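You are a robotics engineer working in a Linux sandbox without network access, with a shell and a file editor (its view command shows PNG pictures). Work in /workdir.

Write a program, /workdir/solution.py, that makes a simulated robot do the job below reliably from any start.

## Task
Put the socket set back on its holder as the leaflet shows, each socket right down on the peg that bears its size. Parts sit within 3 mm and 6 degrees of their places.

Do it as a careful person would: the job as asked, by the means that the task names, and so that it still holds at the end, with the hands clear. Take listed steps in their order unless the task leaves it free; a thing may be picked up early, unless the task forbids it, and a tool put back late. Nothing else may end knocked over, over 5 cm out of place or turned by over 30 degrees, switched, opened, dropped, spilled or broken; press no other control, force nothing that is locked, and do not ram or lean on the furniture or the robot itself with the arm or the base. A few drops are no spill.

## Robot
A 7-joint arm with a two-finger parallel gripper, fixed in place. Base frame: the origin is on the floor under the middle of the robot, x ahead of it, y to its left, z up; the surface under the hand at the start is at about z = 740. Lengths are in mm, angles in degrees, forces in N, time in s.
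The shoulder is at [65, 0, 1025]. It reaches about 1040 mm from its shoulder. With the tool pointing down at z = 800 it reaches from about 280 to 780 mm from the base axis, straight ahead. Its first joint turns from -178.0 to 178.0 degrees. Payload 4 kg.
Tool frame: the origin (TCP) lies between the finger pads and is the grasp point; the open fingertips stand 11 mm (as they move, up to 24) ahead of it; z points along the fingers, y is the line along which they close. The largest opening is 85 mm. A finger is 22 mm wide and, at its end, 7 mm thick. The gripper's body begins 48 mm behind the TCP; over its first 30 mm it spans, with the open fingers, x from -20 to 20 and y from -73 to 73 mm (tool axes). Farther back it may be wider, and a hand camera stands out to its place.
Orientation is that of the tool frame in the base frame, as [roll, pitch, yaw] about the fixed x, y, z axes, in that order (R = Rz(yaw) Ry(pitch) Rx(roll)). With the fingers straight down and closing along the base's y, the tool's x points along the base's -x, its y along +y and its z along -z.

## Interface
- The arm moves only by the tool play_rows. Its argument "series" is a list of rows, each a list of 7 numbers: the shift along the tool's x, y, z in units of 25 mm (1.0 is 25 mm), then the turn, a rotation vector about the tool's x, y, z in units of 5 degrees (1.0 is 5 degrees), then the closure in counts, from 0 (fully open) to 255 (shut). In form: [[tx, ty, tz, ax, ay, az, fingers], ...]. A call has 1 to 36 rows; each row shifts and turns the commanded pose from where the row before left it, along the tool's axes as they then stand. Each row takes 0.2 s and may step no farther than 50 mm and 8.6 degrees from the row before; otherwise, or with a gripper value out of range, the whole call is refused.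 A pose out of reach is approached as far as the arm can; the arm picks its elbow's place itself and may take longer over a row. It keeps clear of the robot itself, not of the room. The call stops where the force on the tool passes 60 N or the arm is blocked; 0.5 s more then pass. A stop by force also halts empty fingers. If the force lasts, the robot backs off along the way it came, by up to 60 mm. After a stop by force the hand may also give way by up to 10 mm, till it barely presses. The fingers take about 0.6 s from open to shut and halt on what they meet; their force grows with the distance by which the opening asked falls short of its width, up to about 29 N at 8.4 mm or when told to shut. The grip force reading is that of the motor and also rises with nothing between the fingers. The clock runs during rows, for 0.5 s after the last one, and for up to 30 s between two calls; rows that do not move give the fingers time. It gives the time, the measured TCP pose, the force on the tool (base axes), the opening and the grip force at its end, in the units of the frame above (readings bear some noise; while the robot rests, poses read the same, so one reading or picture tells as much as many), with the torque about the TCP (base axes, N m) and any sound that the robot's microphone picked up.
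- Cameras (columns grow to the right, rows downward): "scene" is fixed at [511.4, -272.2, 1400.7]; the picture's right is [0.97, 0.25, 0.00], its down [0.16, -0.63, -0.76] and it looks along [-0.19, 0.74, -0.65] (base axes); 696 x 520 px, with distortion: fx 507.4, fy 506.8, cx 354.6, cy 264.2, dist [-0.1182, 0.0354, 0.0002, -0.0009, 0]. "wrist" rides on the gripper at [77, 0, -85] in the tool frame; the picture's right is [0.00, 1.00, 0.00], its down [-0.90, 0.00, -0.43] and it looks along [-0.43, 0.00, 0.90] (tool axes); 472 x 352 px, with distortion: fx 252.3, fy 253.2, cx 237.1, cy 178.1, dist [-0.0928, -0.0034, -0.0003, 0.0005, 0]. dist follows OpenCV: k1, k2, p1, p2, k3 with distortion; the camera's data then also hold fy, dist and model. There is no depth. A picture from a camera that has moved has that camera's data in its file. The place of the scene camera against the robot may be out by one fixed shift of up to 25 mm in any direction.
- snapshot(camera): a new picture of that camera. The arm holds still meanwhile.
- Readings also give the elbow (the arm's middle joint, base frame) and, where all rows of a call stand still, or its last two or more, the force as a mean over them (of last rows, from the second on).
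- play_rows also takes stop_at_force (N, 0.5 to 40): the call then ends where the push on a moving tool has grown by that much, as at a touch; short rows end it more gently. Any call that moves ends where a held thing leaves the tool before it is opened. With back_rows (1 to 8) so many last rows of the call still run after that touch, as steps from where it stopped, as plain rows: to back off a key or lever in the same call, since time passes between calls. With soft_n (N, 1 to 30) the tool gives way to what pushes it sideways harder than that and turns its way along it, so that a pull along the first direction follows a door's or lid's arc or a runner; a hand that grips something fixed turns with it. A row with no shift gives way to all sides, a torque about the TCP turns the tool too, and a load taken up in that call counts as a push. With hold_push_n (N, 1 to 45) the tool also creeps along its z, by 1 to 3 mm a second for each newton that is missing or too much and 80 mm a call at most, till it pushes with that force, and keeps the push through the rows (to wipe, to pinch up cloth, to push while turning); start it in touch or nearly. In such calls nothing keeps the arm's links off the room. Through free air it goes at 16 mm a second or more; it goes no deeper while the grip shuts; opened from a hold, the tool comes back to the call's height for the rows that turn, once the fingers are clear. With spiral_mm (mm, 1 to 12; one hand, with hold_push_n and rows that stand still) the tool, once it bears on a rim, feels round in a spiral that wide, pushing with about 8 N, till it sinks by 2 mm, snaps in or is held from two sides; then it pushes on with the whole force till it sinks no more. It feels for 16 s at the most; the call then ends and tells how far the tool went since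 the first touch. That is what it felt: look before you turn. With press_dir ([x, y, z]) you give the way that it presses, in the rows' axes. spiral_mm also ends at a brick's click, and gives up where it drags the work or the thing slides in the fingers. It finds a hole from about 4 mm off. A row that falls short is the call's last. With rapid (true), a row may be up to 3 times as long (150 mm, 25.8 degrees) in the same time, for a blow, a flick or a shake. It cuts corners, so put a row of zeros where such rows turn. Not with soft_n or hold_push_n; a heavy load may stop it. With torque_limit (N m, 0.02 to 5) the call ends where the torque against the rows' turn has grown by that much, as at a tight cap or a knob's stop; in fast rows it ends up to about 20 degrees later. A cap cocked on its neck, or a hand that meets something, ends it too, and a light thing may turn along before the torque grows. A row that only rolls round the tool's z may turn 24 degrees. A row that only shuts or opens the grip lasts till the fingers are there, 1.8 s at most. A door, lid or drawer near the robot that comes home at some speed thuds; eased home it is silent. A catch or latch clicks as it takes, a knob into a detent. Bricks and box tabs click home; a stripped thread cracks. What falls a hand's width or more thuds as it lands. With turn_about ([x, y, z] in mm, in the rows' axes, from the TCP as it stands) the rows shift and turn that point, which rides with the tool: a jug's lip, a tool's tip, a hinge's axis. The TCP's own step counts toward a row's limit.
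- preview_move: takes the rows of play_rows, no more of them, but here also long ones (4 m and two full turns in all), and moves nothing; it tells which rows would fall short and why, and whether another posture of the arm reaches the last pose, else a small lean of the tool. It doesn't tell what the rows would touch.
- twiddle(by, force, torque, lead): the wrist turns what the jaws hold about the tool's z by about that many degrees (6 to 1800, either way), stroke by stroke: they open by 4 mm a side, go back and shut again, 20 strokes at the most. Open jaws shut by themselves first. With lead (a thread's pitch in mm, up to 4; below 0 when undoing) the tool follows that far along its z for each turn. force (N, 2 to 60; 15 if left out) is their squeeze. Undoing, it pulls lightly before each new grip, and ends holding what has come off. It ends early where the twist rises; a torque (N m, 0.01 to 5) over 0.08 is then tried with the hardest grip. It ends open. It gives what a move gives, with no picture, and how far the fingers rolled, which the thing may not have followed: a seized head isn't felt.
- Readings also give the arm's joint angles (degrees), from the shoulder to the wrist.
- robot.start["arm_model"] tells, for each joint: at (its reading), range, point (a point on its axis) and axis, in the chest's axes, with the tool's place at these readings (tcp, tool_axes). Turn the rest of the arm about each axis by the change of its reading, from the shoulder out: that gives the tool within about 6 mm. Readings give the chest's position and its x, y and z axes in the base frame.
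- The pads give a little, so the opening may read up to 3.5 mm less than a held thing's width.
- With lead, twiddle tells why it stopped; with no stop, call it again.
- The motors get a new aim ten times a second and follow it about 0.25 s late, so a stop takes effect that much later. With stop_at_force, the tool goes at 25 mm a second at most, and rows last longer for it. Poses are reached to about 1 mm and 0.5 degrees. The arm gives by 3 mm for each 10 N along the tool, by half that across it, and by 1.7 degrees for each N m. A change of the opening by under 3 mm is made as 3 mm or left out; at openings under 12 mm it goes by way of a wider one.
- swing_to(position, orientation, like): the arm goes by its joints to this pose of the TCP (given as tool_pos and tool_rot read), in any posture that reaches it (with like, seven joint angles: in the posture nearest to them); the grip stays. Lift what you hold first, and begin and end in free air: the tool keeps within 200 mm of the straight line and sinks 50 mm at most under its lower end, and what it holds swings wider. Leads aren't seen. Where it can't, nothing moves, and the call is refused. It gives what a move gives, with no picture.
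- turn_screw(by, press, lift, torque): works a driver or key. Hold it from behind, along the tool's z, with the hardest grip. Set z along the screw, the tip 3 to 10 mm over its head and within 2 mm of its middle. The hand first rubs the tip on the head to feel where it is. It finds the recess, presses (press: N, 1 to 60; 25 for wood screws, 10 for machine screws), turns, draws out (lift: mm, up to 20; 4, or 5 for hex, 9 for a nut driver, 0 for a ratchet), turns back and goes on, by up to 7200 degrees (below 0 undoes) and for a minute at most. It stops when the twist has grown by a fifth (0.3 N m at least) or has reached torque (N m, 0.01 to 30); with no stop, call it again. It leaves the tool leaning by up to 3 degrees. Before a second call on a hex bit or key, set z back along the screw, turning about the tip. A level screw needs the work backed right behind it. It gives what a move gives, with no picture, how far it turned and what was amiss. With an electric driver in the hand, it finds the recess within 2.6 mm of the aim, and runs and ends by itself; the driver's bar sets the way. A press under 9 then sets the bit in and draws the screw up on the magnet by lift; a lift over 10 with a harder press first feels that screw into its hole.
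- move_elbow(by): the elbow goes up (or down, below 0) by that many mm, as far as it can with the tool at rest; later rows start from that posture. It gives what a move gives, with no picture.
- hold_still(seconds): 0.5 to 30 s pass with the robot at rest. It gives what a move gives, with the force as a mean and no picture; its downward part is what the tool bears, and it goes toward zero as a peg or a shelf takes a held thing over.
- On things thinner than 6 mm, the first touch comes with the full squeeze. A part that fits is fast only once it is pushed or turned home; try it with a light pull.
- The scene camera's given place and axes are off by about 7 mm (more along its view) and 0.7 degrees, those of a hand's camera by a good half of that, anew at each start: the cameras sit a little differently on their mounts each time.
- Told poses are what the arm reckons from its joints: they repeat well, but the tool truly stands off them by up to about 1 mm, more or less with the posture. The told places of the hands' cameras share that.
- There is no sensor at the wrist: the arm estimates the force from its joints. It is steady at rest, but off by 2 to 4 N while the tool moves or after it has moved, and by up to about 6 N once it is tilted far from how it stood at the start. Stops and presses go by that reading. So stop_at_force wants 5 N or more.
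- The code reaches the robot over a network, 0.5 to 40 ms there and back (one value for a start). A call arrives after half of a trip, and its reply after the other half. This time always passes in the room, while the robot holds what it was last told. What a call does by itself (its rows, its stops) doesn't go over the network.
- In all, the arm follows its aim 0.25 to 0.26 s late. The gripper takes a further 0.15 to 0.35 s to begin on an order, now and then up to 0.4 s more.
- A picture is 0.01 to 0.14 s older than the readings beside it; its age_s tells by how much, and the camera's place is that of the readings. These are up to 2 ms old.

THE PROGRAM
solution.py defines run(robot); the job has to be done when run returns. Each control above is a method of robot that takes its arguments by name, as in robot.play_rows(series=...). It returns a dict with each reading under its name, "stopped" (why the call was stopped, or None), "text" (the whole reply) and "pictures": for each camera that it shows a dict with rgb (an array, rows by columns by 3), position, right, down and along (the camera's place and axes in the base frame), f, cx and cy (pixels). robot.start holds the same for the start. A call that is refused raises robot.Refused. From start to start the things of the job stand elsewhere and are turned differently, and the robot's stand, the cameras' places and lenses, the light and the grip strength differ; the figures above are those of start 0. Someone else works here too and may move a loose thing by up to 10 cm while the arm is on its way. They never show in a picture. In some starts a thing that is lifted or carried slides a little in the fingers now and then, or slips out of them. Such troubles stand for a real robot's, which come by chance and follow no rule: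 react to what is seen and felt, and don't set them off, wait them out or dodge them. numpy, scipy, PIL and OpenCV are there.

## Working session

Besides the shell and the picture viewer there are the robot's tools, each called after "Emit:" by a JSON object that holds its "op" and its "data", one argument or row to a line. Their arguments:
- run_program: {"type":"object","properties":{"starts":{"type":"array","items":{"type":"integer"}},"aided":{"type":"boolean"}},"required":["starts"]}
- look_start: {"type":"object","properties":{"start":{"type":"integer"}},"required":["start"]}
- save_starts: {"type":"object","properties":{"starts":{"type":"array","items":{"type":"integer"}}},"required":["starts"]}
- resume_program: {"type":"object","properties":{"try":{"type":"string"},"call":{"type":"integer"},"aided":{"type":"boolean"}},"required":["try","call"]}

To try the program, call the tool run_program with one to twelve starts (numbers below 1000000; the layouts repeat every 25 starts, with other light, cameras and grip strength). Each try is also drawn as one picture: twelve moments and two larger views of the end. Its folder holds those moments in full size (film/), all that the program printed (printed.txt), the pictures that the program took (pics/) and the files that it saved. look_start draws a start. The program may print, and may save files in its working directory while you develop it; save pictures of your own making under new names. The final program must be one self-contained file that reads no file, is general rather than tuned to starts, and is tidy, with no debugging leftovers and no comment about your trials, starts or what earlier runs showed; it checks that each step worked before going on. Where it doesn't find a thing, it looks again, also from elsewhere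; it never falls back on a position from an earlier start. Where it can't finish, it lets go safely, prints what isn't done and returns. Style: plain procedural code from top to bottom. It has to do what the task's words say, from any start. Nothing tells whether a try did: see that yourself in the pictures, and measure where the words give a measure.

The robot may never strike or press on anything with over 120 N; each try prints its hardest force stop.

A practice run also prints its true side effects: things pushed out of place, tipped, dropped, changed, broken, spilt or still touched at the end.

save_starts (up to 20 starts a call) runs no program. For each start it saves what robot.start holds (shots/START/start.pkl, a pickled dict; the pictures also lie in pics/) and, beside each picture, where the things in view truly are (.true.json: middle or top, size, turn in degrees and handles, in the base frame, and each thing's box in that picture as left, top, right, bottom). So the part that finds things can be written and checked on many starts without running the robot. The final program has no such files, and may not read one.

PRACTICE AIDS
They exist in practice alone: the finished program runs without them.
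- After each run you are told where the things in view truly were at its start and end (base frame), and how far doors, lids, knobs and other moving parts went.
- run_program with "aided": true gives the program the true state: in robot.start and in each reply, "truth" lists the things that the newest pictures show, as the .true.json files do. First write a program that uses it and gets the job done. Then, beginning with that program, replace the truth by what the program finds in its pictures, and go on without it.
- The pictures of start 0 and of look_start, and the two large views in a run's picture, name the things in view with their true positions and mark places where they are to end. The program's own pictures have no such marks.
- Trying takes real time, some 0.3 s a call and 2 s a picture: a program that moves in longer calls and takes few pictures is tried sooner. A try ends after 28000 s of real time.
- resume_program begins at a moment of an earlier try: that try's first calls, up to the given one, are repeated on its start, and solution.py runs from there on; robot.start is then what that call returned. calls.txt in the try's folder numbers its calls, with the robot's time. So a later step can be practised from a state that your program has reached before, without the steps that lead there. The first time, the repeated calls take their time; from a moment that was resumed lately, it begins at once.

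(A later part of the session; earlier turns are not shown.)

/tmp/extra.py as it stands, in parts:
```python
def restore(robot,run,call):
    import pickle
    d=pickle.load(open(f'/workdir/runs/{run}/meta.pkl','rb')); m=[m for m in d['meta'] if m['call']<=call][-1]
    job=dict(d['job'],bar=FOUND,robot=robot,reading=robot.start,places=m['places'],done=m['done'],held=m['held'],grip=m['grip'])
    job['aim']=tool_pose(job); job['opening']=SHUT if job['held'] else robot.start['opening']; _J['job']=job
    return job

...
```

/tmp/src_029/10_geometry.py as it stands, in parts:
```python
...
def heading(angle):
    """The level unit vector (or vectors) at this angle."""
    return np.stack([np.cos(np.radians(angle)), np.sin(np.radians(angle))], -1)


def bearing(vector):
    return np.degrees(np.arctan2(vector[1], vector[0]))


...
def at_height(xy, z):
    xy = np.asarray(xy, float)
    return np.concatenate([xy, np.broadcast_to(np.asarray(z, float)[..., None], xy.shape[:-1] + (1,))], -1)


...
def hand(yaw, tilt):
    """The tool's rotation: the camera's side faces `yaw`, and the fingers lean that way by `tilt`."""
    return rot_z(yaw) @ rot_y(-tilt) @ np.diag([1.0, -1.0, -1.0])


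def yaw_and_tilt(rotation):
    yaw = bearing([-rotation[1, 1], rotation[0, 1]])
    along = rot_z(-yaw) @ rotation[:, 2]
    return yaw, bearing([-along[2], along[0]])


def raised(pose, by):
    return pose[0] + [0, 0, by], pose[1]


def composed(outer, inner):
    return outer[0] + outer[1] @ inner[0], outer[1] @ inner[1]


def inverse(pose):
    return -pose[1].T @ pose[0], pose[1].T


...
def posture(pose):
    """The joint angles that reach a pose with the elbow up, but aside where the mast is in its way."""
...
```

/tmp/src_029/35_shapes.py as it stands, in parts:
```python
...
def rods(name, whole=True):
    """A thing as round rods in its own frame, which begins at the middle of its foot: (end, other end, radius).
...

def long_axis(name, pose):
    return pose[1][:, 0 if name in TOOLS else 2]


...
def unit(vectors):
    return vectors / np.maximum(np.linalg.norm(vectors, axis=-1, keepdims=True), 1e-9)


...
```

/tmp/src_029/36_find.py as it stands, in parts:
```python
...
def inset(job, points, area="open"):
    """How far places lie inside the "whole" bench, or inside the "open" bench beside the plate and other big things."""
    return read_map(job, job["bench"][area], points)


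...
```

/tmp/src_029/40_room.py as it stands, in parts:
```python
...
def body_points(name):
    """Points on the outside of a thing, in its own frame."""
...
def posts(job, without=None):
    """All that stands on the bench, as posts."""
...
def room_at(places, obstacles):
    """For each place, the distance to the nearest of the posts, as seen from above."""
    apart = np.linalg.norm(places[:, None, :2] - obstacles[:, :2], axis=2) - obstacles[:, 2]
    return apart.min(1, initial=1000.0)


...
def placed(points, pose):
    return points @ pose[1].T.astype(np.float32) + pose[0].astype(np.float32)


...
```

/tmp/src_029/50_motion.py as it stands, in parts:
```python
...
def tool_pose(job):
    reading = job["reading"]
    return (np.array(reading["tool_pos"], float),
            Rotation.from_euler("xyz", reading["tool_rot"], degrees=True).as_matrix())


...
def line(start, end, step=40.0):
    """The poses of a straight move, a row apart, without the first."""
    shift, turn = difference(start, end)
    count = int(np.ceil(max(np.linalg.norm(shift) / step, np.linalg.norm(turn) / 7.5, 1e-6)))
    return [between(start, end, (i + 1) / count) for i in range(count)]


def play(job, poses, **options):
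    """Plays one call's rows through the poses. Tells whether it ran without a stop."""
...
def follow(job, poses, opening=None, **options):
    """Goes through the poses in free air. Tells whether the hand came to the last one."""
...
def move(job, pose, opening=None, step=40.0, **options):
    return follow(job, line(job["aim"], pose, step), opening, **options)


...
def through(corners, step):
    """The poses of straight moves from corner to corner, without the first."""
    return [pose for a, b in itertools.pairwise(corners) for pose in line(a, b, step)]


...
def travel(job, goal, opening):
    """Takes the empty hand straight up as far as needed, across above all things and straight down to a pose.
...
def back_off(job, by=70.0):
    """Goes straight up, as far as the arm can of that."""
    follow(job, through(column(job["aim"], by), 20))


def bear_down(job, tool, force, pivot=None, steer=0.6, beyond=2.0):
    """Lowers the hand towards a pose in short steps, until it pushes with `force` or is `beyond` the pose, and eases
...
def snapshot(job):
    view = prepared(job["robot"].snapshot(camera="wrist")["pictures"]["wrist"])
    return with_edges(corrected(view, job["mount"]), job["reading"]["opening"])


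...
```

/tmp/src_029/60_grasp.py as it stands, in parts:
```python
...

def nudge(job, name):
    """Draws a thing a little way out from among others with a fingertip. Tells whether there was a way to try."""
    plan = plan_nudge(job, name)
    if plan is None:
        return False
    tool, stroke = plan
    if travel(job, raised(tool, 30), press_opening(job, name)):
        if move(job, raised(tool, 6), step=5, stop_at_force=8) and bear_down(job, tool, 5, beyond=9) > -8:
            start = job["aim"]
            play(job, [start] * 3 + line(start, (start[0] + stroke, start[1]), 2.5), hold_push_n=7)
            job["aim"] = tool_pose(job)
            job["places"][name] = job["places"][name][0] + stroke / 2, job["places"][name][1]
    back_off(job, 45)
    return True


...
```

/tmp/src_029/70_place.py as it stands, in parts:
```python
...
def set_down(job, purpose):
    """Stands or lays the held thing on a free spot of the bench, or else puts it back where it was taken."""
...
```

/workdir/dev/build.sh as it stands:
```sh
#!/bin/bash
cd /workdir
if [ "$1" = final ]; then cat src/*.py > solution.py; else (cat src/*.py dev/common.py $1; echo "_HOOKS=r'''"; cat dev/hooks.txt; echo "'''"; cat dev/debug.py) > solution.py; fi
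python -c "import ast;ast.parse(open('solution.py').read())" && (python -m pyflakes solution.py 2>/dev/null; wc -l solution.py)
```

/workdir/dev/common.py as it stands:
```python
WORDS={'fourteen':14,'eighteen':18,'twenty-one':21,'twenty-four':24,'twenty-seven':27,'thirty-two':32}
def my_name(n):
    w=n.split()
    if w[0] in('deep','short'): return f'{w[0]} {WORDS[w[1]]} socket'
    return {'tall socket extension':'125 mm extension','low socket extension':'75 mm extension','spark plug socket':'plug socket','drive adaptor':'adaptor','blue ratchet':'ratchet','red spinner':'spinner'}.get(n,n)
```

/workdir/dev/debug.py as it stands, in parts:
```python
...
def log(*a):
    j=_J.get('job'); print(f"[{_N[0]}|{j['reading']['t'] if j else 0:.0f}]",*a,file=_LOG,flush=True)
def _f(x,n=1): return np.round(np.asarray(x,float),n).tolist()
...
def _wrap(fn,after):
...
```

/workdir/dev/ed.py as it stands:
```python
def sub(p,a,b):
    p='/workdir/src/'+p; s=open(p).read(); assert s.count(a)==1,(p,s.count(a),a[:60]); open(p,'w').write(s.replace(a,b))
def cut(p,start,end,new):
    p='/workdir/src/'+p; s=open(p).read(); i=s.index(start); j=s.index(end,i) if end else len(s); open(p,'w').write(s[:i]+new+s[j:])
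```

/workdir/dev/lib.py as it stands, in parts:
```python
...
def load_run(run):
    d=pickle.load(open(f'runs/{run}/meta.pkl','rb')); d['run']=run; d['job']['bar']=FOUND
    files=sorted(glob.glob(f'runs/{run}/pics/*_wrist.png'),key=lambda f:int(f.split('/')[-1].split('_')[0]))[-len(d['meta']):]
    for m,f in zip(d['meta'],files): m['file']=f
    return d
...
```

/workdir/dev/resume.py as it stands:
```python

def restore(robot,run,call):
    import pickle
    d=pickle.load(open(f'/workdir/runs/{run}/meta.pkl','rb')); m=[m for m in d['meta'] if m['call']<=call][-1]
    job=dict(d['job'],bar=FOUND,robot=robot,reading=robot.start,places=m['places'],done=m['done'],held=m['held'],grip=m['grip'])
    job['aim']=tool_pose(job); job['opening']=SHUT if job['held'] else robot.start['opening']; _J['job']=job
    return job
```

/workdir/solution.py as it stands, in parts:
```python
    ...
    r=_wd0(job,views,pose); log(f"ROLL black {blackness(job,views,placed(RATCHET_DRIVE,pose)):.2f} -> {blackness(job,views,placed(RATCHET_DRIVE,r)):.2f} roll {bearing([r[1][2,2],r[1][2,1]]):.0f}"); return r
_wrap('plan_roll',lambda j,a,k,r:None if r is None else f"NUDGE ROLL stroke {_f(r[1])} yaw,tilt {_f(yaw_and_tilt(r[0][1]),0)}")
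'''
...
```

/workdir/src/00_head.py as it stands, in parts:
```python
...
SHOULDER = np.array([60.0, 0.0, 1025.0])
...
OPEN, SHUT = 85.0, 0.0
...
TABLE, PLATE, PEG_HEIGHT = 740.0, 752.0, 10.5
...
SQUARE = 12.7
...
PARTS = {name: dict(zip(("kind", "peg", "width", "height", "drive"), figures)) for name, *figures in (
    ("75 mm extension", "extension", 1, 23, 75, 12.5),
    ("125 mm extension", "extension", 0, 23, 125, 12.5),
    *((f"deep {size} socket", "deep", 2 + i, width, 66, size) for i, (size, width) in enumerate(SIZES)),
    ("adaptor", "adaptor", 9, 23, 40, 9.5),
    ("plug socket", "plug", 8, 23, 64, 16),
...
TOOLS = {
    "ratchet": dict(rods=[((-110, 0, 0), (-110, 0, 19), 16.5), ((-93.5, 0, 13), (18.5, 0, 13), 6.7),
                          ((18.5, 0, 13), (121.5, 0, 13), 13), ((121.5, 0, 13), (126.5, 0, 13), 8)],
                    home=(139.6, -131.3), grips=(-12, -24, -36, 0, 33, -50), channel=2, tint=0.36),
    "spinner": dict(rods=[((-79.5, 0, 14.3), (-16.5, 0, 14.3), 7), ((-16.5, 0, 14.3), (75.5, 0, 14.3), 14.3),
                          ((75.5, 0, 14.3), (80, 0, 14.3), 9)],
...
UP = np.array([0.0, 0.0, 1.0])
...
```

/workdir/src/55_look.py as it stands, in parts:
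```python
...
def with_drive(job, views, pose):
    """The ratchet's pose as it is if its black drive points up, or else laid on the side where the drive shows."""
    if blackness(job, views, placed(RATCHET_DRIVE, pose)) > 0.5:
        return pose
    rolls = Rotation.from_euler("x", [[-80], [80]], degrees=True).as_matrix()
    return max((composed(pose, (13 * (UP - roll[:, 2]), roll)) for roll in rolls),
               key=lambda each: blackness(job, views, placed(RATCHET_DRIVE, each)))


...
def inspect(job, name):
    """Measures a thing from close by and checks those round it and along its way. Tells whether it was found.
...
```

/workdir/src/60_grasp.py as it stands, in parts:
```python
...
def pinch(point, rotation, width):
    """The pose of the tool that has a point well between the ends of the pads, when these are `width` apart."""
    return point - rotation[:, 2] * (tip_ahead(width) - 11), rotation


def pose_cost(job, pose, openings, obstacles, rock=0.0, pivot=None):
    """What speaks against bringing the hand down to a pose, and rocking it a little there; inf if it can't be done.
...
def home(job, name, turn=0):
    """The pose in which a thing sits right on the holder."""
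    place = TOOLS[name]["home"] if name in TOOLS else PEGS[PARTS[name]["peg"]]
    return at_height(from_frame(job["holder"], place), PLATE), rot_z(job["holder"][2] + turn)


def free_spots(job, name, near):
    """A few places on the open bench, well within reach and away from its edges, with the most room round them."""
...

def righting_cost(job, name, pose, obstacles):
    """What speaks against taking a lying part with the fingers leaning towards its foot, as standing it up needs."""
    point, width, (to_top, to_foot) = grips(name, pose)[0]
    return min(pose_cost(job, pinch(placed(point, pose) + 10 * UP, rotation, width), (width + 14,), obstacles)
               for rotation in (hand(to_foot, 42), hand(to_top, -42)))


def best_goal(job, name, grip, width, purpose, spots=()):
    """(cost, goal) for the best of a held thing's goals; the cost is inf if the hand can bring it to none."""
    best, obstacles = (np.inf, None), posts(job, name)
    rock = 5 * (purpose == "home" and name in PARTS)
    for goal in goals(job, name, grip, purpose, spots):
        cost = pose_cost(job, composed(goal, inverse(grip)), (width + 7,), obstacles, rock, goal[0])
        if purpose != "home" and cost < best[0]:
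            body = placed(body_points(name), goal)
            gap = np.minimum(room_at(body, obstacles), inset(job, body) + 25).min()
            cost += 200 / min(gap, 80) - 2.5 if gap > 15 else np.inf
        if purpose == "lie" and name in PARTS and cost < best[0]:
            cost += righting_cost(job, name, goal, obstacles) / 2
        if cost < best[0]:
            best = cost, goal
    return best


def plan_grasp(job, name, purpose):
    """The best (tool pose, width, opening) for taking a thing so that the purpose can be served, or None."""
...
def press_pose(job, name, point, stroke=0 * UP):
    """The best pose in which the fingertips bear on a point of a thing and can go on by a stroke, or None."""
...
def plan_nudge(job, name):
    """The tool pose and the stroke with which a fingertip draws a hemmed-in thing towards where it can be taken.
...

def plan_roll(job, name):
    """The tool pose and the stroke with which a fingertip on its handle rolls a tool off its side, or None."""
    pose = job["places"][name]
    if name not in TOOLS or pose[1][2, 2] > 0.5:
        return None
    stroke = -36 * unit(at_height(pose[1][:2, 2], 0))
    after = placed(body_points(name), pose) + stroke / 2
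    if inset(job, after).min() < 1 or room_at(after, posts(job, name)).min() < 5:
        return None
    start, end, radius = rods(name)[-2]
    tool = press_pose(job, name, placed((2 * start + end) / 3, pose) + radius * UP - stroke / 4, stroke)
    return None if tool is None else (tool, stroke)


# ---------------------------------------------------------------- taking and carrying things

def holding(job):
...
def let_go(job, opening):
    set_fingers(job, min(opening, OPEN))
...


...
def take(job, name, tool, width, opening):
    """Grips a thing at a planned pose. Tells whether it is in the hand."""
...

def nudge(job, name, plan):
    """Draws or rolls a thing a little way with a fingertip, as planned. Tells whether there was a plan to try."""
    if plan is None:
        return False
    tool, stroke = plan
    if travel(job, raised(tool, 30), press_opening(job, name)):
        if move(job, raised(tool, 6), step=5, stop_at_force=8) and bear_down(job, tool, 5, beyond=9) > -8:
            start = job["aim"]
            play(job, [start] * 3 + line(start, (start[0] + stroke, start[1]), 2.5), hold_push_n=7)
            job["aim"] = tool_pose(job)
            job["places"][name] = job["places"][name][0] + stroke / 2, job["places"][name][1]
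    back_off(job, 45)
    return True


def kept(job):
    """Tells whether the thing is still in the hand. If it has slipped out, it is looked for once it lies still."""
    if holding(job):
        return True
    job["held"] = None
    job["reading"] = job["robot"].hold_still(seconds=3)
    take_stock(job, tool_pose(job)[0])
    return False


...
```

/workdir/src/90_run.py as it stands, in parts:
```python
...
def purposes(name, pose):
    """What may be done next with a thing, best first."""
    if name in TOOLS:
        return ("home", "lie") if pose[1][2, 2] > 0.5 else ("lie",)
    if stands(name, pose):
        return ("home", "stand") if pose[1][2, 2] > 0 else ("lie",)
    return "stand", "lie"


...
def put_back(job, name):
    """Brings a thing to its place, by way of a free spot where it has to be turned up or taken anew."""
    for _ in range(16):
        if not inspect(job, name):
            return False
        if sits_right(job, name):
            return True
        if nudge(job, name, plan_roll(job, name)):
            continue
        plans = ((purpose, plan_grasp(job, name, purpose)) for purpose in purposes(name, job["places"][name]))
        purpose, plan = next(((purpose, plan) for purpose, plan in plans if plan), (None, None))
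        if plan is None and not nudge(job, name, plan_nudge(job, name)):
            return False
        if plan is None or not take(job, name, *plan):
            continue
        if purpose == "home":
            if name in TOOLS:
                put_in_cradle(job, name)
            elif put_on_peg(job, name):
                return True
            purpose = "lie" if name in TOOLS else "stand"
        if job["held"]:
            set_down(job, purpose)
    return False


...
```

```bash
cd /workdir && cat > /tmp/x.py <<'E'

def trial(job,x,N,side,L=36):
    pose=job['places']['ratchet']; stroke=L*side
    tool=press_pose(job,'ratchet',placed(np.array([x,0,13.]),pose)+13*UP-stroke/4,stroke)
    if tool is None: log('no pose'); return
    log('TRIAL',x,N,L,'finger x vs stroke',round(abs(tool[1][:,0]@side),2))
    travel(job,raised(tool,30),SHUT); move(job, raised(tool, 6), step=5, stop_at_force=8); bear_down(job, tool, 5, beyond=9)
    start=job['aim']; play(job,[start]*5+line(start,(start[0]+stroke,start[1]),2.5),hold_push_n=N); job['aim']=tool_pose(job)
    log('  force',_f(job['reading']['ft_force']),'dz',_f(job['aim'][0]-tool[0]))
    snapshot(job); back_off(job,45)
    job['places']['ratchet']=pose[0]+stroke/3,pose[1]
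    inspect(job,'ratchet')
def run(robot):
    job=restore(robot,'029_start24',2324)
    for x,N,L in ((112,7,36),(112,15,36),(112,25,36),(112,15,44),(112,15,44)):
        inspect(job,'ratchet')
        pose=job['places']['ratchet']
        if inset(job,placed(body_points('ratchet'),pose)).min()<12 or np.linalg.norm(pose[0][:2]-SHOULDER[:2])>650:
            plan=plan_grasp(job,'ratchet','lie')
            if not(plan and take(job,'ratchet',*plan)): return
            set_down(job,'lie'); inspect(job,'ratchet')
        pose=job['places']['ratchet']
        if pose[1][2,2]<.5: side=-unit(at_height(pose[1][:2,2],0))
        else: side=max((unit(np.cross(UP,pose[1][:,0]))*s for s in (1,-1)),key=lambda d:inset(job,placed(body_points('ratchet'),pose)+50*d).min())
        trial(job,x,N,side,L)
E
cat dev/resume.py /tmp/x.py > /tmp/extra.py; dev/build.sh /tmp/extra.py
```

```text
2059 solution.py
```

Emit:
{"op": "resume_program", "data": {
  "try": "029_start24",
  "call": 2324,
  "aided": true
}}

```text
start 24: the program ran to its end; ended at 4362 s after 694 calls; force stops 0; side effects: none; picture: runs/031_start24/film.png
truly, at the start (base frame, mm): deep fourteen socket middle [722.0, 306.0, 773.0], turned -153.0 degrees; short fourteen socket middle [642.0, 383.0, 759.0], turned 81.0 degrees; deep eighteen socket middle [106.0, 472.0, 773.0], turned 15.0 degrees; short eighteen socket middle [566.0, 333.0, 759.0], turned 144.0 degrees; deep twenty-one socket middle [604.0, 278.0, 773.0], turned 130.0 degrees; short twenty-one socket middle [557.0, 188.0, 759.0], turned 24.0 degrees; deep twenty-four socket middle [112.0, 682.0, 773.0], turned 102.0 degrees; short twenty-four socket middle [398.0, 648.0, 759.0], turned -127.0 degrees; deep twenty-seven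 socket middle [288.0, 632.0, 773.0], turned 17.0 degrees; short twenty-seven socket middle [637.0, 159.0, 759.0], turned -94.0 degrees; deep thirty-two socket middle [523.0, 68.0, 773.0], turned -122.0 degrees; short thirty-two socket middle [71.0, 541.0, 759.0], turned -161.0 degrees; tall socket extension middle [184.0, 448.0, 803.0], turned -57.0 degrees; low socket extension middle [527.0, 260.0, 778.0], turned -143.0 degrees; spark plug socket middle [185.0, 582.0, 772.0], turned 26.0 degrees; drive adaptor middle [341.0, 836.0, 760.0], turned 147.0 degrees
truly, at the end (base frame, mm): deep fourteen socket middle [398.0, 579.0, 785.0], turned -45.0 degrees; short fourteen socket middle [351.0, 532.0, 771.0], turned 134.0 degrees; deep eighteen socket middle [424.0, 553.0, 785.0], turned -135.0 degrees; short eighteen socket middle [377.0, 506.0, 771.0], turned 135.0 degrees; deep twenty-one socket middle [452.0, 524.0, 785.0], turned 137.0 degrees; short twenty-one socket middle [406.0, 477.0, 771.0], turned -46.0 degrees; deep twenty-four socket middle [484.0, 492.0, 785.0], turned 136.0 degrees; short twenty-four socket middle [437.0, 446.0, 771.0], turned -134.0 degrees; deep twenty-seven socket middle [518.0, 458.0, 785.0], turned 136.0 degrees; short twenty-seven socket middle [471.0, 412.0, 771.0], turned -45.0 degrees; deep thirty-two socket middle [556.0, 420.0, 785.0], turned -43.0 degrees; short thirty-two socket middle [509.0, 374.0, 771.0], turned -133.0 degrees; tall socket extension middle [347.0, 629.0, 815.0], turned 46.0 degrees; low socket extension middle [373.0, 604.0, 790.0], turned -135.0 degrees; spark plug socket middle [300.0, 583.0, 784.0], turned 47.0 degrees; drive adaptor middle [326.0, 557.0, 772.0], turned 46.0 degrees
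```

```bash
cd /workdir && grep -v "haul HAUL" runs/031_start24/log.txt | cut -c1-170 | head -120
```

```text
[48|3425]   FIND ratchet [354.0, 441.0, 768.0] axis -46/-3 true None
[48|3425] take_stock done
[60|3445] ROLL black 0.00 -> 0.95 roll -80
[60|3445] measure_lying ratchet off home [-2.0, -10.1] z 766.7 yaw -1.7
[60|3445] measure ratchet 4 views [354.0, 442.0, 769.0] axis -47/-1 
[64|3448] plan_grasp lie tilt 0 q [88.0, 0.0, 46.0, 77.0] width 13.4 open 18.4 gap 4.7
[70|3468] take True opening 14.1 q [55.0, 47.0, -2.0, 87.0, 2.0, 46.0, 75.0]
[75|3478] bear_down 5 left 4.0 xy [-0.1, 0.3] tilt -1 held
[77|3481] set_down lie q [88.0, 55.0, 21.0, 63.0, -19.0, 65.0, -18.0]
[90|3502] ROLL black 0.02 -> 0.60 roll -80
[90|3502] measure_lying ratchet off home [-250.2, -3.8] z 750.7 yaw -86.3
[90|3502] measure ratchet 4 views [184.0, 605.0, 753.0] axis -131/0 
[94|3506] TRIAL 112 7 36 finger x vs stroke 0.5
[102|3515] bear_down 5 left -1.4 xy [0.3, 0.1] tilt 0 tips
[103|3519]   force [1.2, -1.8, 5.4] dz [-25.5, 25.4, -1.4]
[115|3536] measure ratchet 3 views NONE
[168|3603]   FIND ratchet [170.0, 617.0, 753.0] axis -141/0 true None
[168|3603] take_stock done
[182|3628] ROLL black 0.03 -> 0.44 roll -80
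[182|3628] measure_lying ratchet off home [-268.6, -2.9] z 750.7 yaw -95.7
[182|3628] measure ratchet 4 views [170.0, 617.0, 753.0] axis -141/0 
[198|3650] ROLL black 0.04 -> 0.43 roll -80
[198|3650] measure_lying ratchet off home [-268.8, -2.8] z 750.7 yaw -95.7
[198|3650] measure ratchet 4 views [170.0, 617.0, 753.0] axis -141/0 
[202|3654] TRIAL 112 15 36 finger x vs stroke 0.65
[211|3664] bear_down 5 left -1.2 xy [-0.1, 0.6] tilt 0 tips
[212|3668]   force [3.8, -5.4, 15.2] dz [-19.2, 29.7, -1.3]
[224|3686] measure ratchet 3 views NONE
[282|3766]   FIND ratchet [159.0, 635.0, 753.0] axis -149/0 true None
[282|3766] take_stock done
[296|3790] ROLL black 0.08 -> 0.70 roll -80
[296|3790] measure_lying ratchet off home [-287.7, 4.0] z 750.7 yaw -103.8
[296|3790] measure ratchet 4 views [160.0, 634.0, 753.0] axis -149/0 
[312|3812] ROLL black 0.06 -> 0.74 roll -80
[312|3812] measure_lying ratchet off home [-287.4, 5.2] z 750.7 yaw -103.7
[312|3812] measure ratchet 4 views [161.0, 635.0, 753.0] axis -149/0 
[316|3816] plan_grasp lie tilt 0 q [56.0, -0.0, 63.0, -49.0] width 13.4 open 25.4 gap 5.6
[321|3827] take True opening 13.4 q [80.0, 62.0, 0.0, 56.0, -0.0, 62.0, -49.0]
[327|3833] bear_down 5 left 0.0 xy [-0.1, 0.3] tilt 0 held
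[329|3836] set_down lie q [76.0, 55.0, -4.0, 61.0, 4.0, 63.0, -32.0]
[342|3857] ROLL black 0.01 -> 0.53 roll -80
[342|3857] measure_lying ratchet off home [-252.0, -4.4] z 750.7 yaw -86.1
[342|3857] measure ratchet 4 views [182.0, 606.0, 753.0] axis -131/0 
[346|3861] TRIAL 112 25 36 finger x vs stroke 0.5
[354|3869] bear_down 5 left -1.3 xy [0.4, -0.4] tilt 0 tips
[355|3874]   force [3.1, -1.8, 22.4] dz [-24.6, 28.3, -1.5]
[367|3891] measure ratchet 3 views NONE
[424|3970]   FIND ratchet [167.0, 623.0, 753.0] axis -139/0 true None
[424|3970] take_stock done
[437|3991] ROLL black 0.03 -> 0.31 roll -80
[437|3991] measure_lying ratchet off home [-275.0, -1.3] z 750.7 yaw -94.2
[437|3991] measure ratchet 4 views [167.0, 623.0, 753.0] axis -139/0 
[453|4013] ROLL black 0.04 -> 0.36 roll -80
[453|4013] measure_lying ratchet off home [-275.0, -0.2] z 750.7 yaw -94.0
[453|4013] measure ratchet 4 views [167.0, 624.0, 753.0] axis -139/0 
[457|4017] TRIAL 112 15 44 finger x vs stroke 0.63
[465|4026] bear_down 5 left -1.2 xy [0.0, 0.2] tilt 0 tips
[466|4032]   force [2.8, -1.6, 13.2] dz [-26.6, 36.8, -1.5]
[478|4049] measure ratchet 3 views NONE
[531|4117]   FIND ratchet [152.0, 645.0, 753.0] axis -150/0 true None
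[531|4117] take_stock done
[545|4141] ROLL black 0.04 -> 0.75 roll -80
[545|4141] measure_lying ratchet off home [-300.3, 5.4] z 750.7 yaw -104.8
[545|4141] measure ratchet 4 views [152.0, 644.0, 753.0] axis -150/0 
[561|4165] ROLL black 0.06 -> 0.75 roll -80
[561|4165] measure_lying ratchet off home [-300.2, 5.7] z 750.7 yaw -104.9
[561|4165] measure ratchet 4 views [152.0, 644.0, 753.0] axis -150/0 
[565|4170] plan_grasp lie tilt 0 q [53.0, 0.0, 64.0, -51.0] width 13.4 open 25.4 gap 5.6
[571|4181] take True opening 13.4 q [81.0, 63.0, 1.0, 53.0, -1.0, 64.0, -51.0]
[577|4188] bear_down 5 left 0.1 xy [0.2, 0.3] tilt 0 held
[579|4190] set_down lie q [84.0, 58.0, 2.0, 55.0, -2.0, 67.0, -58.0]
[593|4214] ROLL black 0.04 -> 0.79 roll -80
[593|4214] measure_lying ratchet off home [-310.2, -12.4] z 750.7 yaw -111.0
[593|4214] measure ratchet 4 views [131.0, 638.0, 753.0] axis -156/0 
[597|4219] TRIAL 112 15 44 finger x vs stroke 0.86
[605|4228] bear_down 5 left -1.2 xy [-0.1, 0.5] tilt 0 tips
[606|4233]   force [1.4, -0.8, 14.0] dz [-16.7, 44.5, -1.4]
[618|4251] measure ratchet 3 views NONE
[676|4334]   FIND ratchet [122.0, 661.0, 753.0] axis -168/0 true None
[676|4334] take_stock done
[690|4358] ROLL black 0.13 -> 0.73 roll -80
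[690|4358] measure_lying ratchet off home [-332.3, -1.5] z 750.7 yaw -123.4
[690|4358] measure ratchet 4 views [120.0, 660.0, 753.0] axis -168/0 
```

```bash
cd /workdir && cat > /tmp/e.py <<'E'
exec(open('dev/ed.py').read())
# back to the plain nudge
cut('60_grasp.py','def plan_roll(job, name):','\n# ---------------------------------------------------------------- taking and carrying','')
sub('60_grasp.py','''def nudge(job, name, plan):
    """Draws or rolls a thing a little way with a fingertip, as planned. Tells whether there was a plan to try."""
''','''def nudge(job, name):
    """Draws a thing a little way out from among others with a fingertip. Tells whether there was a way to try."""
    plan = plan_nudge(job, name)
''')
sub('90_run.py','not nudge(job, name, plan_nudge(job, name)):','not nudge(job, name):')
sub('90_run.py','''        if nudge(job, name, plan_roll(job, name)):
''','''        if on_its_side(name, job["places"][name]) and turn_up(job, name):
''')
sub('90_run.py','''("home", "lie") if pose[1][2, 2] > 0.5 else ("lie",)''','''("lie",) if on_its_side(name, pose) else ("home", "lie")''')
sub('35_shapes.py','''def long_axis(name, pose):''','''def on_its_side(name, pose):
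    """Tells whether a thing is a tool that has rolled over."""
    return name in TOOLS and pose[1][2, 2] < 0.5


def long_axis(name, pose):''')
sub('55_look.py','[[-80], [80]]','[[-90], [90]]')
sub('60_grasp.py','''def righting_cost(job, name, pose, obstacles):''','''def plan_turning(job, name, pose, obstacles):
    """(cost, tool poses) for gripping the drive of the ratchet on its side and tipping it up over its head's edge."""
    back, face, radius = rods(name)[0]
    drive = unit(at_height(pose[1][:2, 2], 0))
    edge, axis = at_height(placed(back, pose)[:2], TABLE), np.cross(drive, UP)
    best, after = (np.inf, None), placed(body_points(name), pose) - 30 * drive
    if min(inset(job, placed(body_points(name), pose)).min(), inset(job, after).min()) < 1 \\
            or room_at(after, obstacles).min() < 5:
        return best
    for lean, side in itertools.product((0, 12, 24), (1, -1)):
        point = edge + (face[2] + 3 + 11 * heading(lean).sum()) * drive + radius * UP
        tool = pinch(point, hand(bearing(side * drive), -side * lean), SQUARE)
        turns = Rotation.from_rotvec(np.linspace(0, 72, 19)[:, None] * axis, degrees=True).as_matrix()
        arc = [tool] + [(edge + turn @ (tool[0] - edge) + 1.5 * UP, turn @ tool[1]) for turn in turns]
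        cost = sum(pose_cost(job, each, (SQUARE + 14,), obstacles) for each in (arc[0], arc[10], arc[-1])) / 3
        if cost < best[0]:
            best = cost, arc
    return best


def righting_cost(job, name, pose, obstacles):''')
sub('60_grasp.py','''            cost += righting_cost(job, name, goal, obstacles) / 2
''','''            cost += righting_cost(job, name, goal, obstacles) / 2
        if job["held"] and on_its_side(name, goal) and cost < best[0]:
            cost += min(plan_turning(job, name, goal, obstacles)[0], 50)
''')
sub('60_grasp.py','''def kept(job):''','''def turn_up(job, name):
    """Tips the ratchet from its side onto its back. Tells whether there was a way to try."""
    _, arc = plan_turning(job, name, job["places"][name], posts(job, name))
    if arc is not None and take(job, name, arc[0], SQUARE, SQUARE + 14):
        follow(job, through(arc, 3))
        job["places"][name] = composed(tool_pose(job), job["grip"])
        let_go(job, SQUARE + 14)
    return arc is not None


def kept(job):''')
s=open('dev/hooks.txt').read()
i=s.index("_wrap('plan_roll'")
open('dev/hooks.txt','w').write(s[:i]+'''_wrap('turn_up',lambda j,a,k,r:f"NUDGE TURN {r} q {_f(j['reading']['joint angles'],0)}")\n''')
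E
python /tmp/e.py; diff -r /tmp/src_029 src | head -150
```

```text
diff -r /tmp/src_029/00_head.py src/00_head.py
67a68
> RATCHET_DRIVE = np.array([(x, y, z) for x in (-113, -110, -107) for y in (-3, 0, 3) for z in (23, 27, 31)], float)
diff -r /tmp/src_029/35_shapes.py src/35_shapes.py
35a36,40
> def on_its_side(name, pose):
>     """Tells whether a thing is a tool that has rolled over."""
>     return name in TOOLS and pose[1][2, 2] < 0.5
> 
> 
diff -r /tmp/src_029/55_look.py src/55_look.py
169a170,188
> def blackness(job, views, points):
>     """From 0 to 1: how much of what the views show at some points is black."""
>     seen = np.exp([sample(view, view["tones"], points) for view in views]) - 15
>     red, green, blue = seen[np.isfinite(seen[..., 0])].T
>     warm, bright = job["bench colour"]
>     dark = np.clip(2.8 - (red + green + blue) / bright / 0.45, 0, 1)
>     grey = np.clip(2.5 - 10 * abs((red - blue) / (red + blue + 10) - warm + 0.05), 0, 1)
>     return dark @ grey / max(len(dark), 1)
> 
> 
> def with_drive(job, views, pose):
>     """The ratchet's pose as it is if its black drive points up, or else laid on the side where the drive shows."""
>     if blackness(job, views, placed(RATCHET_DRIVE, pose)) > 0.5:
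>         return pose
>     rolls = Rotation.from_euler("x", [[-90], [90]], degrees=True).as_matrix()
>     return max((composed(pose, (13 * (UP - roll[:, 2]), roll)) for roll in rolls),
>                key=lambda each: blackness(job, views, placed(RATCHET_DRIVE, each)))
> 
> 
188a208,210
>     if name == "ratchet":
>         views.append(look_at(job, placed(RATCHET_DRIVE.mean(0), pose), 170))
>         pose = with_drive(job, views, pose)
diff -r /tmp/src_029/60_grasp.py src/60_grasp.py
117a118,137
> def plan_turning(job, name, pose, obstacles):
>     """(cost, tool poses) for gripping the drive of the ratchet on its side and tipping it up over its head's edge."""
>     back, face, radius = rods(name)[0]
>     drive = unit(at_height(pose[1][:2, 2], 0))
>     edge, axis = at_height(placed(back, pose)[:2], TABLE), np.cross(drive, UP)
>     best, after = (np.inf, None), placed(body_points(name), pose) - 30 * drive
>     if min(inset(job, placed(body_points(name), pose)).min(), inset(job, after).min()) < 1 \
>             or room_at(after, obstacles).min() < 5:
>         return best
>     for lean, side in itertools.product((0, 12, 24), (1, -1)):
>         point = edge + (face[2] + 3 + 11 * heading(lean).sum()) * drive + radius * UP
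>         tool = pinch(point, hand(bearing(side * drive), -side * lean), SQUARE)
>         turns = Rotation.from_rotvec(np.linspace(0, 72, 19)[:, None] * axis, degrees=True).as_matrix()
>         arc = [tool] + [(edge + turn @ (tool[0] - edge) + 1.5 * UP, turn @ tool[1]) for turn in turns]
>         cost = sum(pose_cost(job, each, (SQUARE + 14,), obstacles) for each in (arc[0], arc[10], arc[-1])) / 3
>         if cost < best[0]:
>             best = cost, arc
>     return best
> 
> 
132c152,153
<             gap = room_at(placed(body_points(name), goal), obstacles).min()
---
>             body = placed(body_points(name), goal)
>             gap = np.minimum(room_at(body, obstacles), inset(job, body) + 25).min()
135a157,158
>         if job["held"] and on_its_side(name, goal) and cost < best[0]:
>             cost += min(plan_turning(job, name, goal, obstacles)[0], 50)
208a232
> 
268a293,302
> 
> 
> def turn_up(job, name):
>     """Tips the ratchet from its side onto its back. Tells whether there was a way to try."""
>     _, arc = plan_turning(job, name, job["places"][name], posts(job, name))
>     if arc is not None and take(job, name, arc[0], SQUARE, SQUARE + 14):
>         follow(job, through(arc, 3))
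>         job["places"][name] = composed(tool_pose(job), job["grip"])
>         let_go(job, SQUARE + 14)
>     return arc is not None
diff -r /tmp/src_029/90_run.py src/90_run.py
8c8
<         return "home", "lie"
---
>         return ("lie",) if on_its_side(name, pose) else ("home", "lie")
35a36,37
>         if on_its_side(name, job["places"][name]) and turn_up(job, name):
>             continue
```

```bash
cd /workdir && cat > /tmp/e.py <<'E'
exec(open('dev/ed.py').read())
cut('60_grasp.py','def plan_turning(','def righting_cost','''def plan_turning(job, name, pose, obstacles):
    """(cost, tool poses) for gripping the drive of the ratchet on its side and tipping it up over its head's edge."""
    back, face, radius = rods(name)[0]
    drive, edge = unit(at_height(pose[1][:2, 2], 0)), at_height(placed(back, pose)[:2], TABLE)
    swept = np.concatenate([placed(body_points(name), pose) - by * drive for by in (0, 30)])
    best = np.inf, None
    if inset(job, swept).min() < 1 or room_at(swept, obstacles).min() < 5:
        return best
    turns = Rotation.from_rotvec(np.linspace(0, 70, 19)[:, None] * np.cross(drive, UP), degrees=True).as_matrix()
    for lean, side in itertools.product((0, 12, 24), (1, -1)):
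        point = edge + (face[2] + 3 + 11 * heading(lean).sum()) * drive + radius * UP
        tool = pinch(point, hand(bearing(side * drive), -side * lean), SQUARE)
        arc = [tool] + [(edge + turn @ (tool[0] - edge) + 1.5 * UP, turn @ tool[1]) for turn in turns]
        cost = np.mean([pose_cost(job, each, (SQUARE + 14,), obstacles) for each in (arc[0], arc[10], arc[-1])])
        if cost < best[0]:
            best = cost, arc
    return best


''')
s=open('src/60_grasp.py').read().replace('\n\n\n\n','\n\n\n'); open('src/60_grasp.py','w').write(s)
E
python /tmp/e.py; cat > dev/sabotage.py <<'E'

def tip_over(job,way):
    pose=job['places']['ratchet']; obstacles=posts(job,'ratchet'); opts=[]
    for s in (way,-way):
        d=pose[1][:,1]*s; head=placed(np.array([-110,0,0.]),pose); edge=at_height((head+16.5*d)[:2],TABLE)
        turns=Rotation.from_rotvec(np.linspace(0,80,19)[:,None]*np.cross(UP,d),degrees=True).as_matrix()
        for lean in (25,35,45):
            for side in (1,-1):
                tool=pinch(at_height(head[:2],TABLE+22+11*heading(lean).sum()),hand(bearing(side*d),side*lean),SQUARE)
                arc=[tool]+[(edge+t@(tool[0]-edge)+1.5*UP,t@tool[1]) for t in turns]
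                opts.append((np.mean([pose_cost(job,e,(27,),obstacles) for e in (arc[0],arc[10],arc[-1])])+20*(s!=way),arc))
    c,arc=min(opts,key=lambda o:o[0]); log('SABOTAGE cost',c)
    if c<np.inf and take(job,'ratchet',arc[0],SQUARE,SQUARE+14):
        follow(job,through(arc,3)); job['places']['ratchet']=composed(tool_pose(job),job['grip']); let_go(job,SQUARE+14)
def lay_out(job,name):
    inspect(job,name); plan=plan_grasp(job,name,'lie')
    if plan and take(job,name,*plan): set_down(job,'lie')
E
cat > /tmp/x.py <<'E'

def run(robot):
    job=restore(robot,'029_start24',2324)
    if not put_back(job,'ratchet'): return
    for way in (1,-1):
        lay_out(job,'ratchet'); inspect(job,'ratchet'); tip_over(job,way)
        log('RECOVER')
        if not put_back(job,'ratchet'): return
E
cat dev/resume.py dev/sabotage.py /tmp/x.py > /tmp/extra.py; dev/build.sh /tmp/extra.py
cat > /tmp/r.py <<'E'
exec(open('dev/lib.py').read())
d=load_run('031_start24'); job=d['job']; pose=job['places']['ratchet']; job['held']=None
for m in d['meta']:
    p=m['places'].get('ratchet')
    if p is None or p is pose: continue
    pose=p
    if on_its_side('ratchet',p):
        t=time.time(); c,arc=plan_turning(job,'ratchet',p,posts(job,'ratchet'))
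        print(m['call'],p[0],c,arc and (yaw_and_tilt(arc[0][1]),yaw_and_tilt(arc[-1][1]),posture(arc[-1])),round(time.time()-t,3))
E
python /tmp/r.py
```

```text
2082 solution.py
62 [344.59 432.9  766.74] inf None 0.002
81 [171.88 614.18 750.68] inf None 0.018
92 [173.96 613.2  750.74] inf None 0.017
109 [164.97 621.15 750.74] inf None 0.016
184 [161.62 626.85 750.74] inf None 0.016
200 [161.57 627.09 750.74] inf None 0.016
218 [153.99 636.4  750.74] inf None 0.016
298 [153.   645.29 750.74] inf None 0.016
314 [154.04 645.92 750.74] inf None 0.016
333 [171.9  614.23 750.74] inf None 0.015
344 [172.24 614.04 750.74] inf None 0.016
361 [163.21 621.95 750.74] inf None 0.015
439 [158.23 632.59 750.74] inf None 0.016
455 [159.06 633.31 750.74] inf None 0.016
472 [149.47 644.41 750.74] inf None 0.015
547 [145.15 655.19 750.74] inf None 0.016
563 [145.41 655.34 750.74] inf None 0.016
584 [123.33 649.4  750.76] inf None 0.016
595 [125.52 649.72 750.74] inf None 0.016
612 [119.59 663.13 750.74] inf None 0.015
692 [117.7  673.01 750.74] inf None 0.016
```

```bash
cd /workdir && cat > /tmp/r.py <<'E'
exec(open('dev/lib.py').read())
for run in [f.split('/')[1] for f in sorted(glob.glob('runs/02[689]*/meta.pkl'))]:
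    d=load_run(run); job=d['job']; job['held']=None
    job['places']={n:home(job,n) for n in PARTS}; job['tried']=[]
    sp=[m['places']['spinner'] for m in d['meta'] if 'spinner' in m['places']]
    if sp: job['places']['spinner']=sp[0]
    out=[]
    for a in (90,-90):
        roll=Rotation.from_euler('x',a,degrees=True).as_matrix()
        job['held']=None
        p=job['places']['ratchet']=composed(raised(home(job,'ratchet'),2),(13*(UP-roll[:,2]),roll))
        t=time.time(); plan=plan_grasp(job,'ratchet','lie')
        if plan is None: out.append('noplan'); continue
        spots=free_spots(job,'ratchet',p[0]); del job['places']['ratchet']; job['held']='ratchet'
        c,goal=best_goal(job,'ratchet',composed(inverse(plan[0]),p),plan[1],'lie',spots)
        job['held']=None
        c2,arc=plan_turning(job,'ratchet',goal,posts(job)) if goal else (np.inf,None)
        out.append(f"goal {c:.1f} turn {c2:.1f} tilt {arc and round(yaw_and_tilt(arc[-1][1])[1])} q6 {arc and round(posture(arc[-1])[5])} {time.time()-t:.1f}s")
    print(run,out)
E
python /tmp/r.py
```

```text
026_start11 ['goal 13.4 turn 6.9 tilt 70 q6 101 7.2s', 'goal 13.7 turn 5.5 tilt 58 q6 -59 7.4s']
026_start13 ['goal 13.5 turn 7.0 tilt -46 q6 91 5.8s', 'goal 14.2 turn 7.7 tilt 46 q6 80 5.5s']
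026_start18 ['goal 13.0 turn 6.9 tilt 58 q6 98 5.7s', 'goal 14.2 turn 8.1 tilt -46 q6 96 5.5s']
026_start2 ['goal 13.1 turn 7.0 tilt -46 q6 90 6.8s', 'goal 13.2 turn 7.1 tilt -46 q6 85 6.2s']
028_start1 ['goal 13.1 turn 7.0 tilt -46 q6 91 6.8s', 'goal 13.2 turn 7.1 tilt -46 q6 85 6.5s']
028_start18 ['goal 13.0 turn 6.9 tilt 58 q6 98 5.6s', 'goal 14.2 turn 8.1 tilt -46 q6 96 5.6s']
028_start5 ['goal 13.1 turn 7.1 tilt -46 q6 90 6.6s', 'goal 13.2 turn 7.1 tilt -46 q6 85 6.1s']
028_start6 ['goal 13.4 turn 6.9 tilt 70 q6 101 6.6s', 'goal 13.7 turn 5.5 tilt 58 q6 -59 6.6s']
028_start7 ['goal 13.4 turn 6.9 tilt 70 q6 101 6.5s', 'goal 13.7 turn 5.5 tilt 58 q6 -59 6.6s']
028_start8 ['goal 13.1 turn 7.1 tilt -46 q6 90 7.0s', 'goal 13.2 turn 7.1 tilt -46 q6 85 6.4s']
029_start12 ['goal 14.1 turn 7.2 tilt 70 q6 105 6.1s', 'goal 14.6 turn 7.7 tilt 46 q6 81 6.1s']
029_start14 ['goal 13.4 turn 7.4 tilt -46 q6 101 6.2s', 'goal 14.7 turn 6.5 tilt 58 q6 -69 6.3s']
029_start15 ['goal 12.9 turn 6.9 tilt 58 q6 92 5.5s', 'goal 12.9 turn 6.9 tilt 58 q6 92 5.9s']
029_start16 ['goal 13.5 turn 6.9 tilt 58 q6 92 6.4s', 'goal 13.5 turn 6.9 tilt 58 q6 92 6.3s']
029_start17 ['goal 13.8 turn 6.9 tilt 58 q6 94 6.9s', 'goal 14.1 turn 7.5 tilt 46 q6 82 6.4s']
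029_start19 ['goal 13.5 turn 7.1 tilt 70 q6 96 6.6s', 'goal 13.4 turn 6.8 tilt 58 q6 97 6.8s']
029_start20 ['goal 13.4 turn 7.1 tilt -46 q6 97 5.8s', 'goal 13.8 turn 7.6 tilt 46 q6 85 5.6s']
029_start24 ['goal 13.5 turn 6.9 tilt 70 q6 101 6.7s', 'goal 14.4 turn 7.8 tilt 46 q6 86 6.7s']
```

```bash
cd /workdir && cat > /tmp/e.py <<'E'
exec(open('dev/ed.py').read())
sub('60_grasp.py','''        cost = np.mean([pose_cost(job, each, (SQUARE + 14,), obstacles) for each in (arc[0], arc[10], arc[-1])])
''','''        cost = np.mean([pose_cost(job, each, (SQUARE + 14,), obstacles) + 15 * (posture(each)[5] < 15)
                        for each in (arc[0], arc[10], arc[-1])])
''')
E
python /tmp/e.py; cat dev/resume.py dev/sabotage.py /tmp/x.py > /tmp/extra.py; dev/build.sh /tmp/extra.py
```

```text
2083 solution.py
```

Emit:
{"op": "resume_program", "data": {
  "try": "029_start24",
  "call": 2324,
  "aided": true
}}

```text
start 24: the program ran to its end; ended at 4134 s after 473 calls; force stops 0; side effects: none; picture: runs/032_start24/film.png
truly, at the start (base frame, mm): deep fourteen socket middle [722.0, 306.0, 773.0], turned -153.0 degrees; short fourteen socket middle [642.0, 383.0, 759.0], turned 81.0 degrees; deep eighteen socket middle [106.0, 472.0, 773.0], turned 15.0 degrees; short eighteen socket middle [566.0, 333.0, 759.0], turned 144.0 degrees; deep twenty-one socket middle [604.0, 278.0, 773.0], turned 130.0 degrees; short twenty-one socket middle [557.0, 188.0, 759.0], turned 24.0 degrees; deep twenty-four socket middle [112.0, 682.0, 773.0], turned 102.0 degrees; short twenty-four socket middle [398.0, 648.0, 759.0], turned -127.0 degrees; deep twenty-seven socket middle [288.0, 632.0, 773.0], turned 17.0 degrees; short twenty-seven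 socket middle [637.0, 159.0, 759.0], turned -94.0 degrees; deep thirty-two socket middle [523.0, 68.0, 773.0], turned -122.0 degrees; short thirty-two socket middle [71.0, 541.0, 759.0], turned -161.0 degrees; tall socket extension middle [184.0, 448.0, 803.0], turned -57.0 degrees; low socket extension middle [527.0, 260.0, 778.0], turned -143.0 degrees; spark plug socket middle [185.0, 582.0, 772.0], turned 26.0 degrees; drive adaptor middle [341.0, 836.0, 760.0], turned 147.0 degrees
truly, at the end (base frame, mm): deep fourteen socket middle [398.0, 579.0, 785.0], turned -45.0 degrees; short fourteen socket middle [351.0, 532.0, 771.0], turned 134.0 degrees; deep eighteen socket middle [424.0, 553.0, 785.0], turned -135.0 degrees; short eighteen socket middle [377.0, 506.0, 771.0], turned 135.0 degrees; deep twenty-one socket middle [452.0, 524.0, 785.0], turned 137.0 degrees; short twenty-one socket middle [406.0, 477.0, 771.0], turned -46.0 degrees; deep twenty-four socket middle [484.0, 492.0, 785.0], turned 136.0 degrees; short twenty-four socket middle [437.0, 446.0, 771.0], turned -134.0 degrees; deep twenty-seven socket middle [518.0, 458.0, 785.0], turned 136.0 degrees; short twenty-seven socket middle [471.0, 412.0, 771.0], turned -45.0 degrees; deep thirty-two socket middle [556.0, 420.0, 785.0], turned -43.0 degrees; short thirty-two socket middle [509.0, 374.0, 771.0], turned -133.0 degrees; tall socket extension middle [347.0, 629.0, 815.0], turned 46.0 degrees; low socket extension middle [373.0, 604.0, 790.0], turned -135.0 degrees; spark plug socket middle [300.0, 583.0, 784.0], turned 47.0 degrees; drive adaptor middle [326.0, 557.0, 772.0], turned 46.0 degrees
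```

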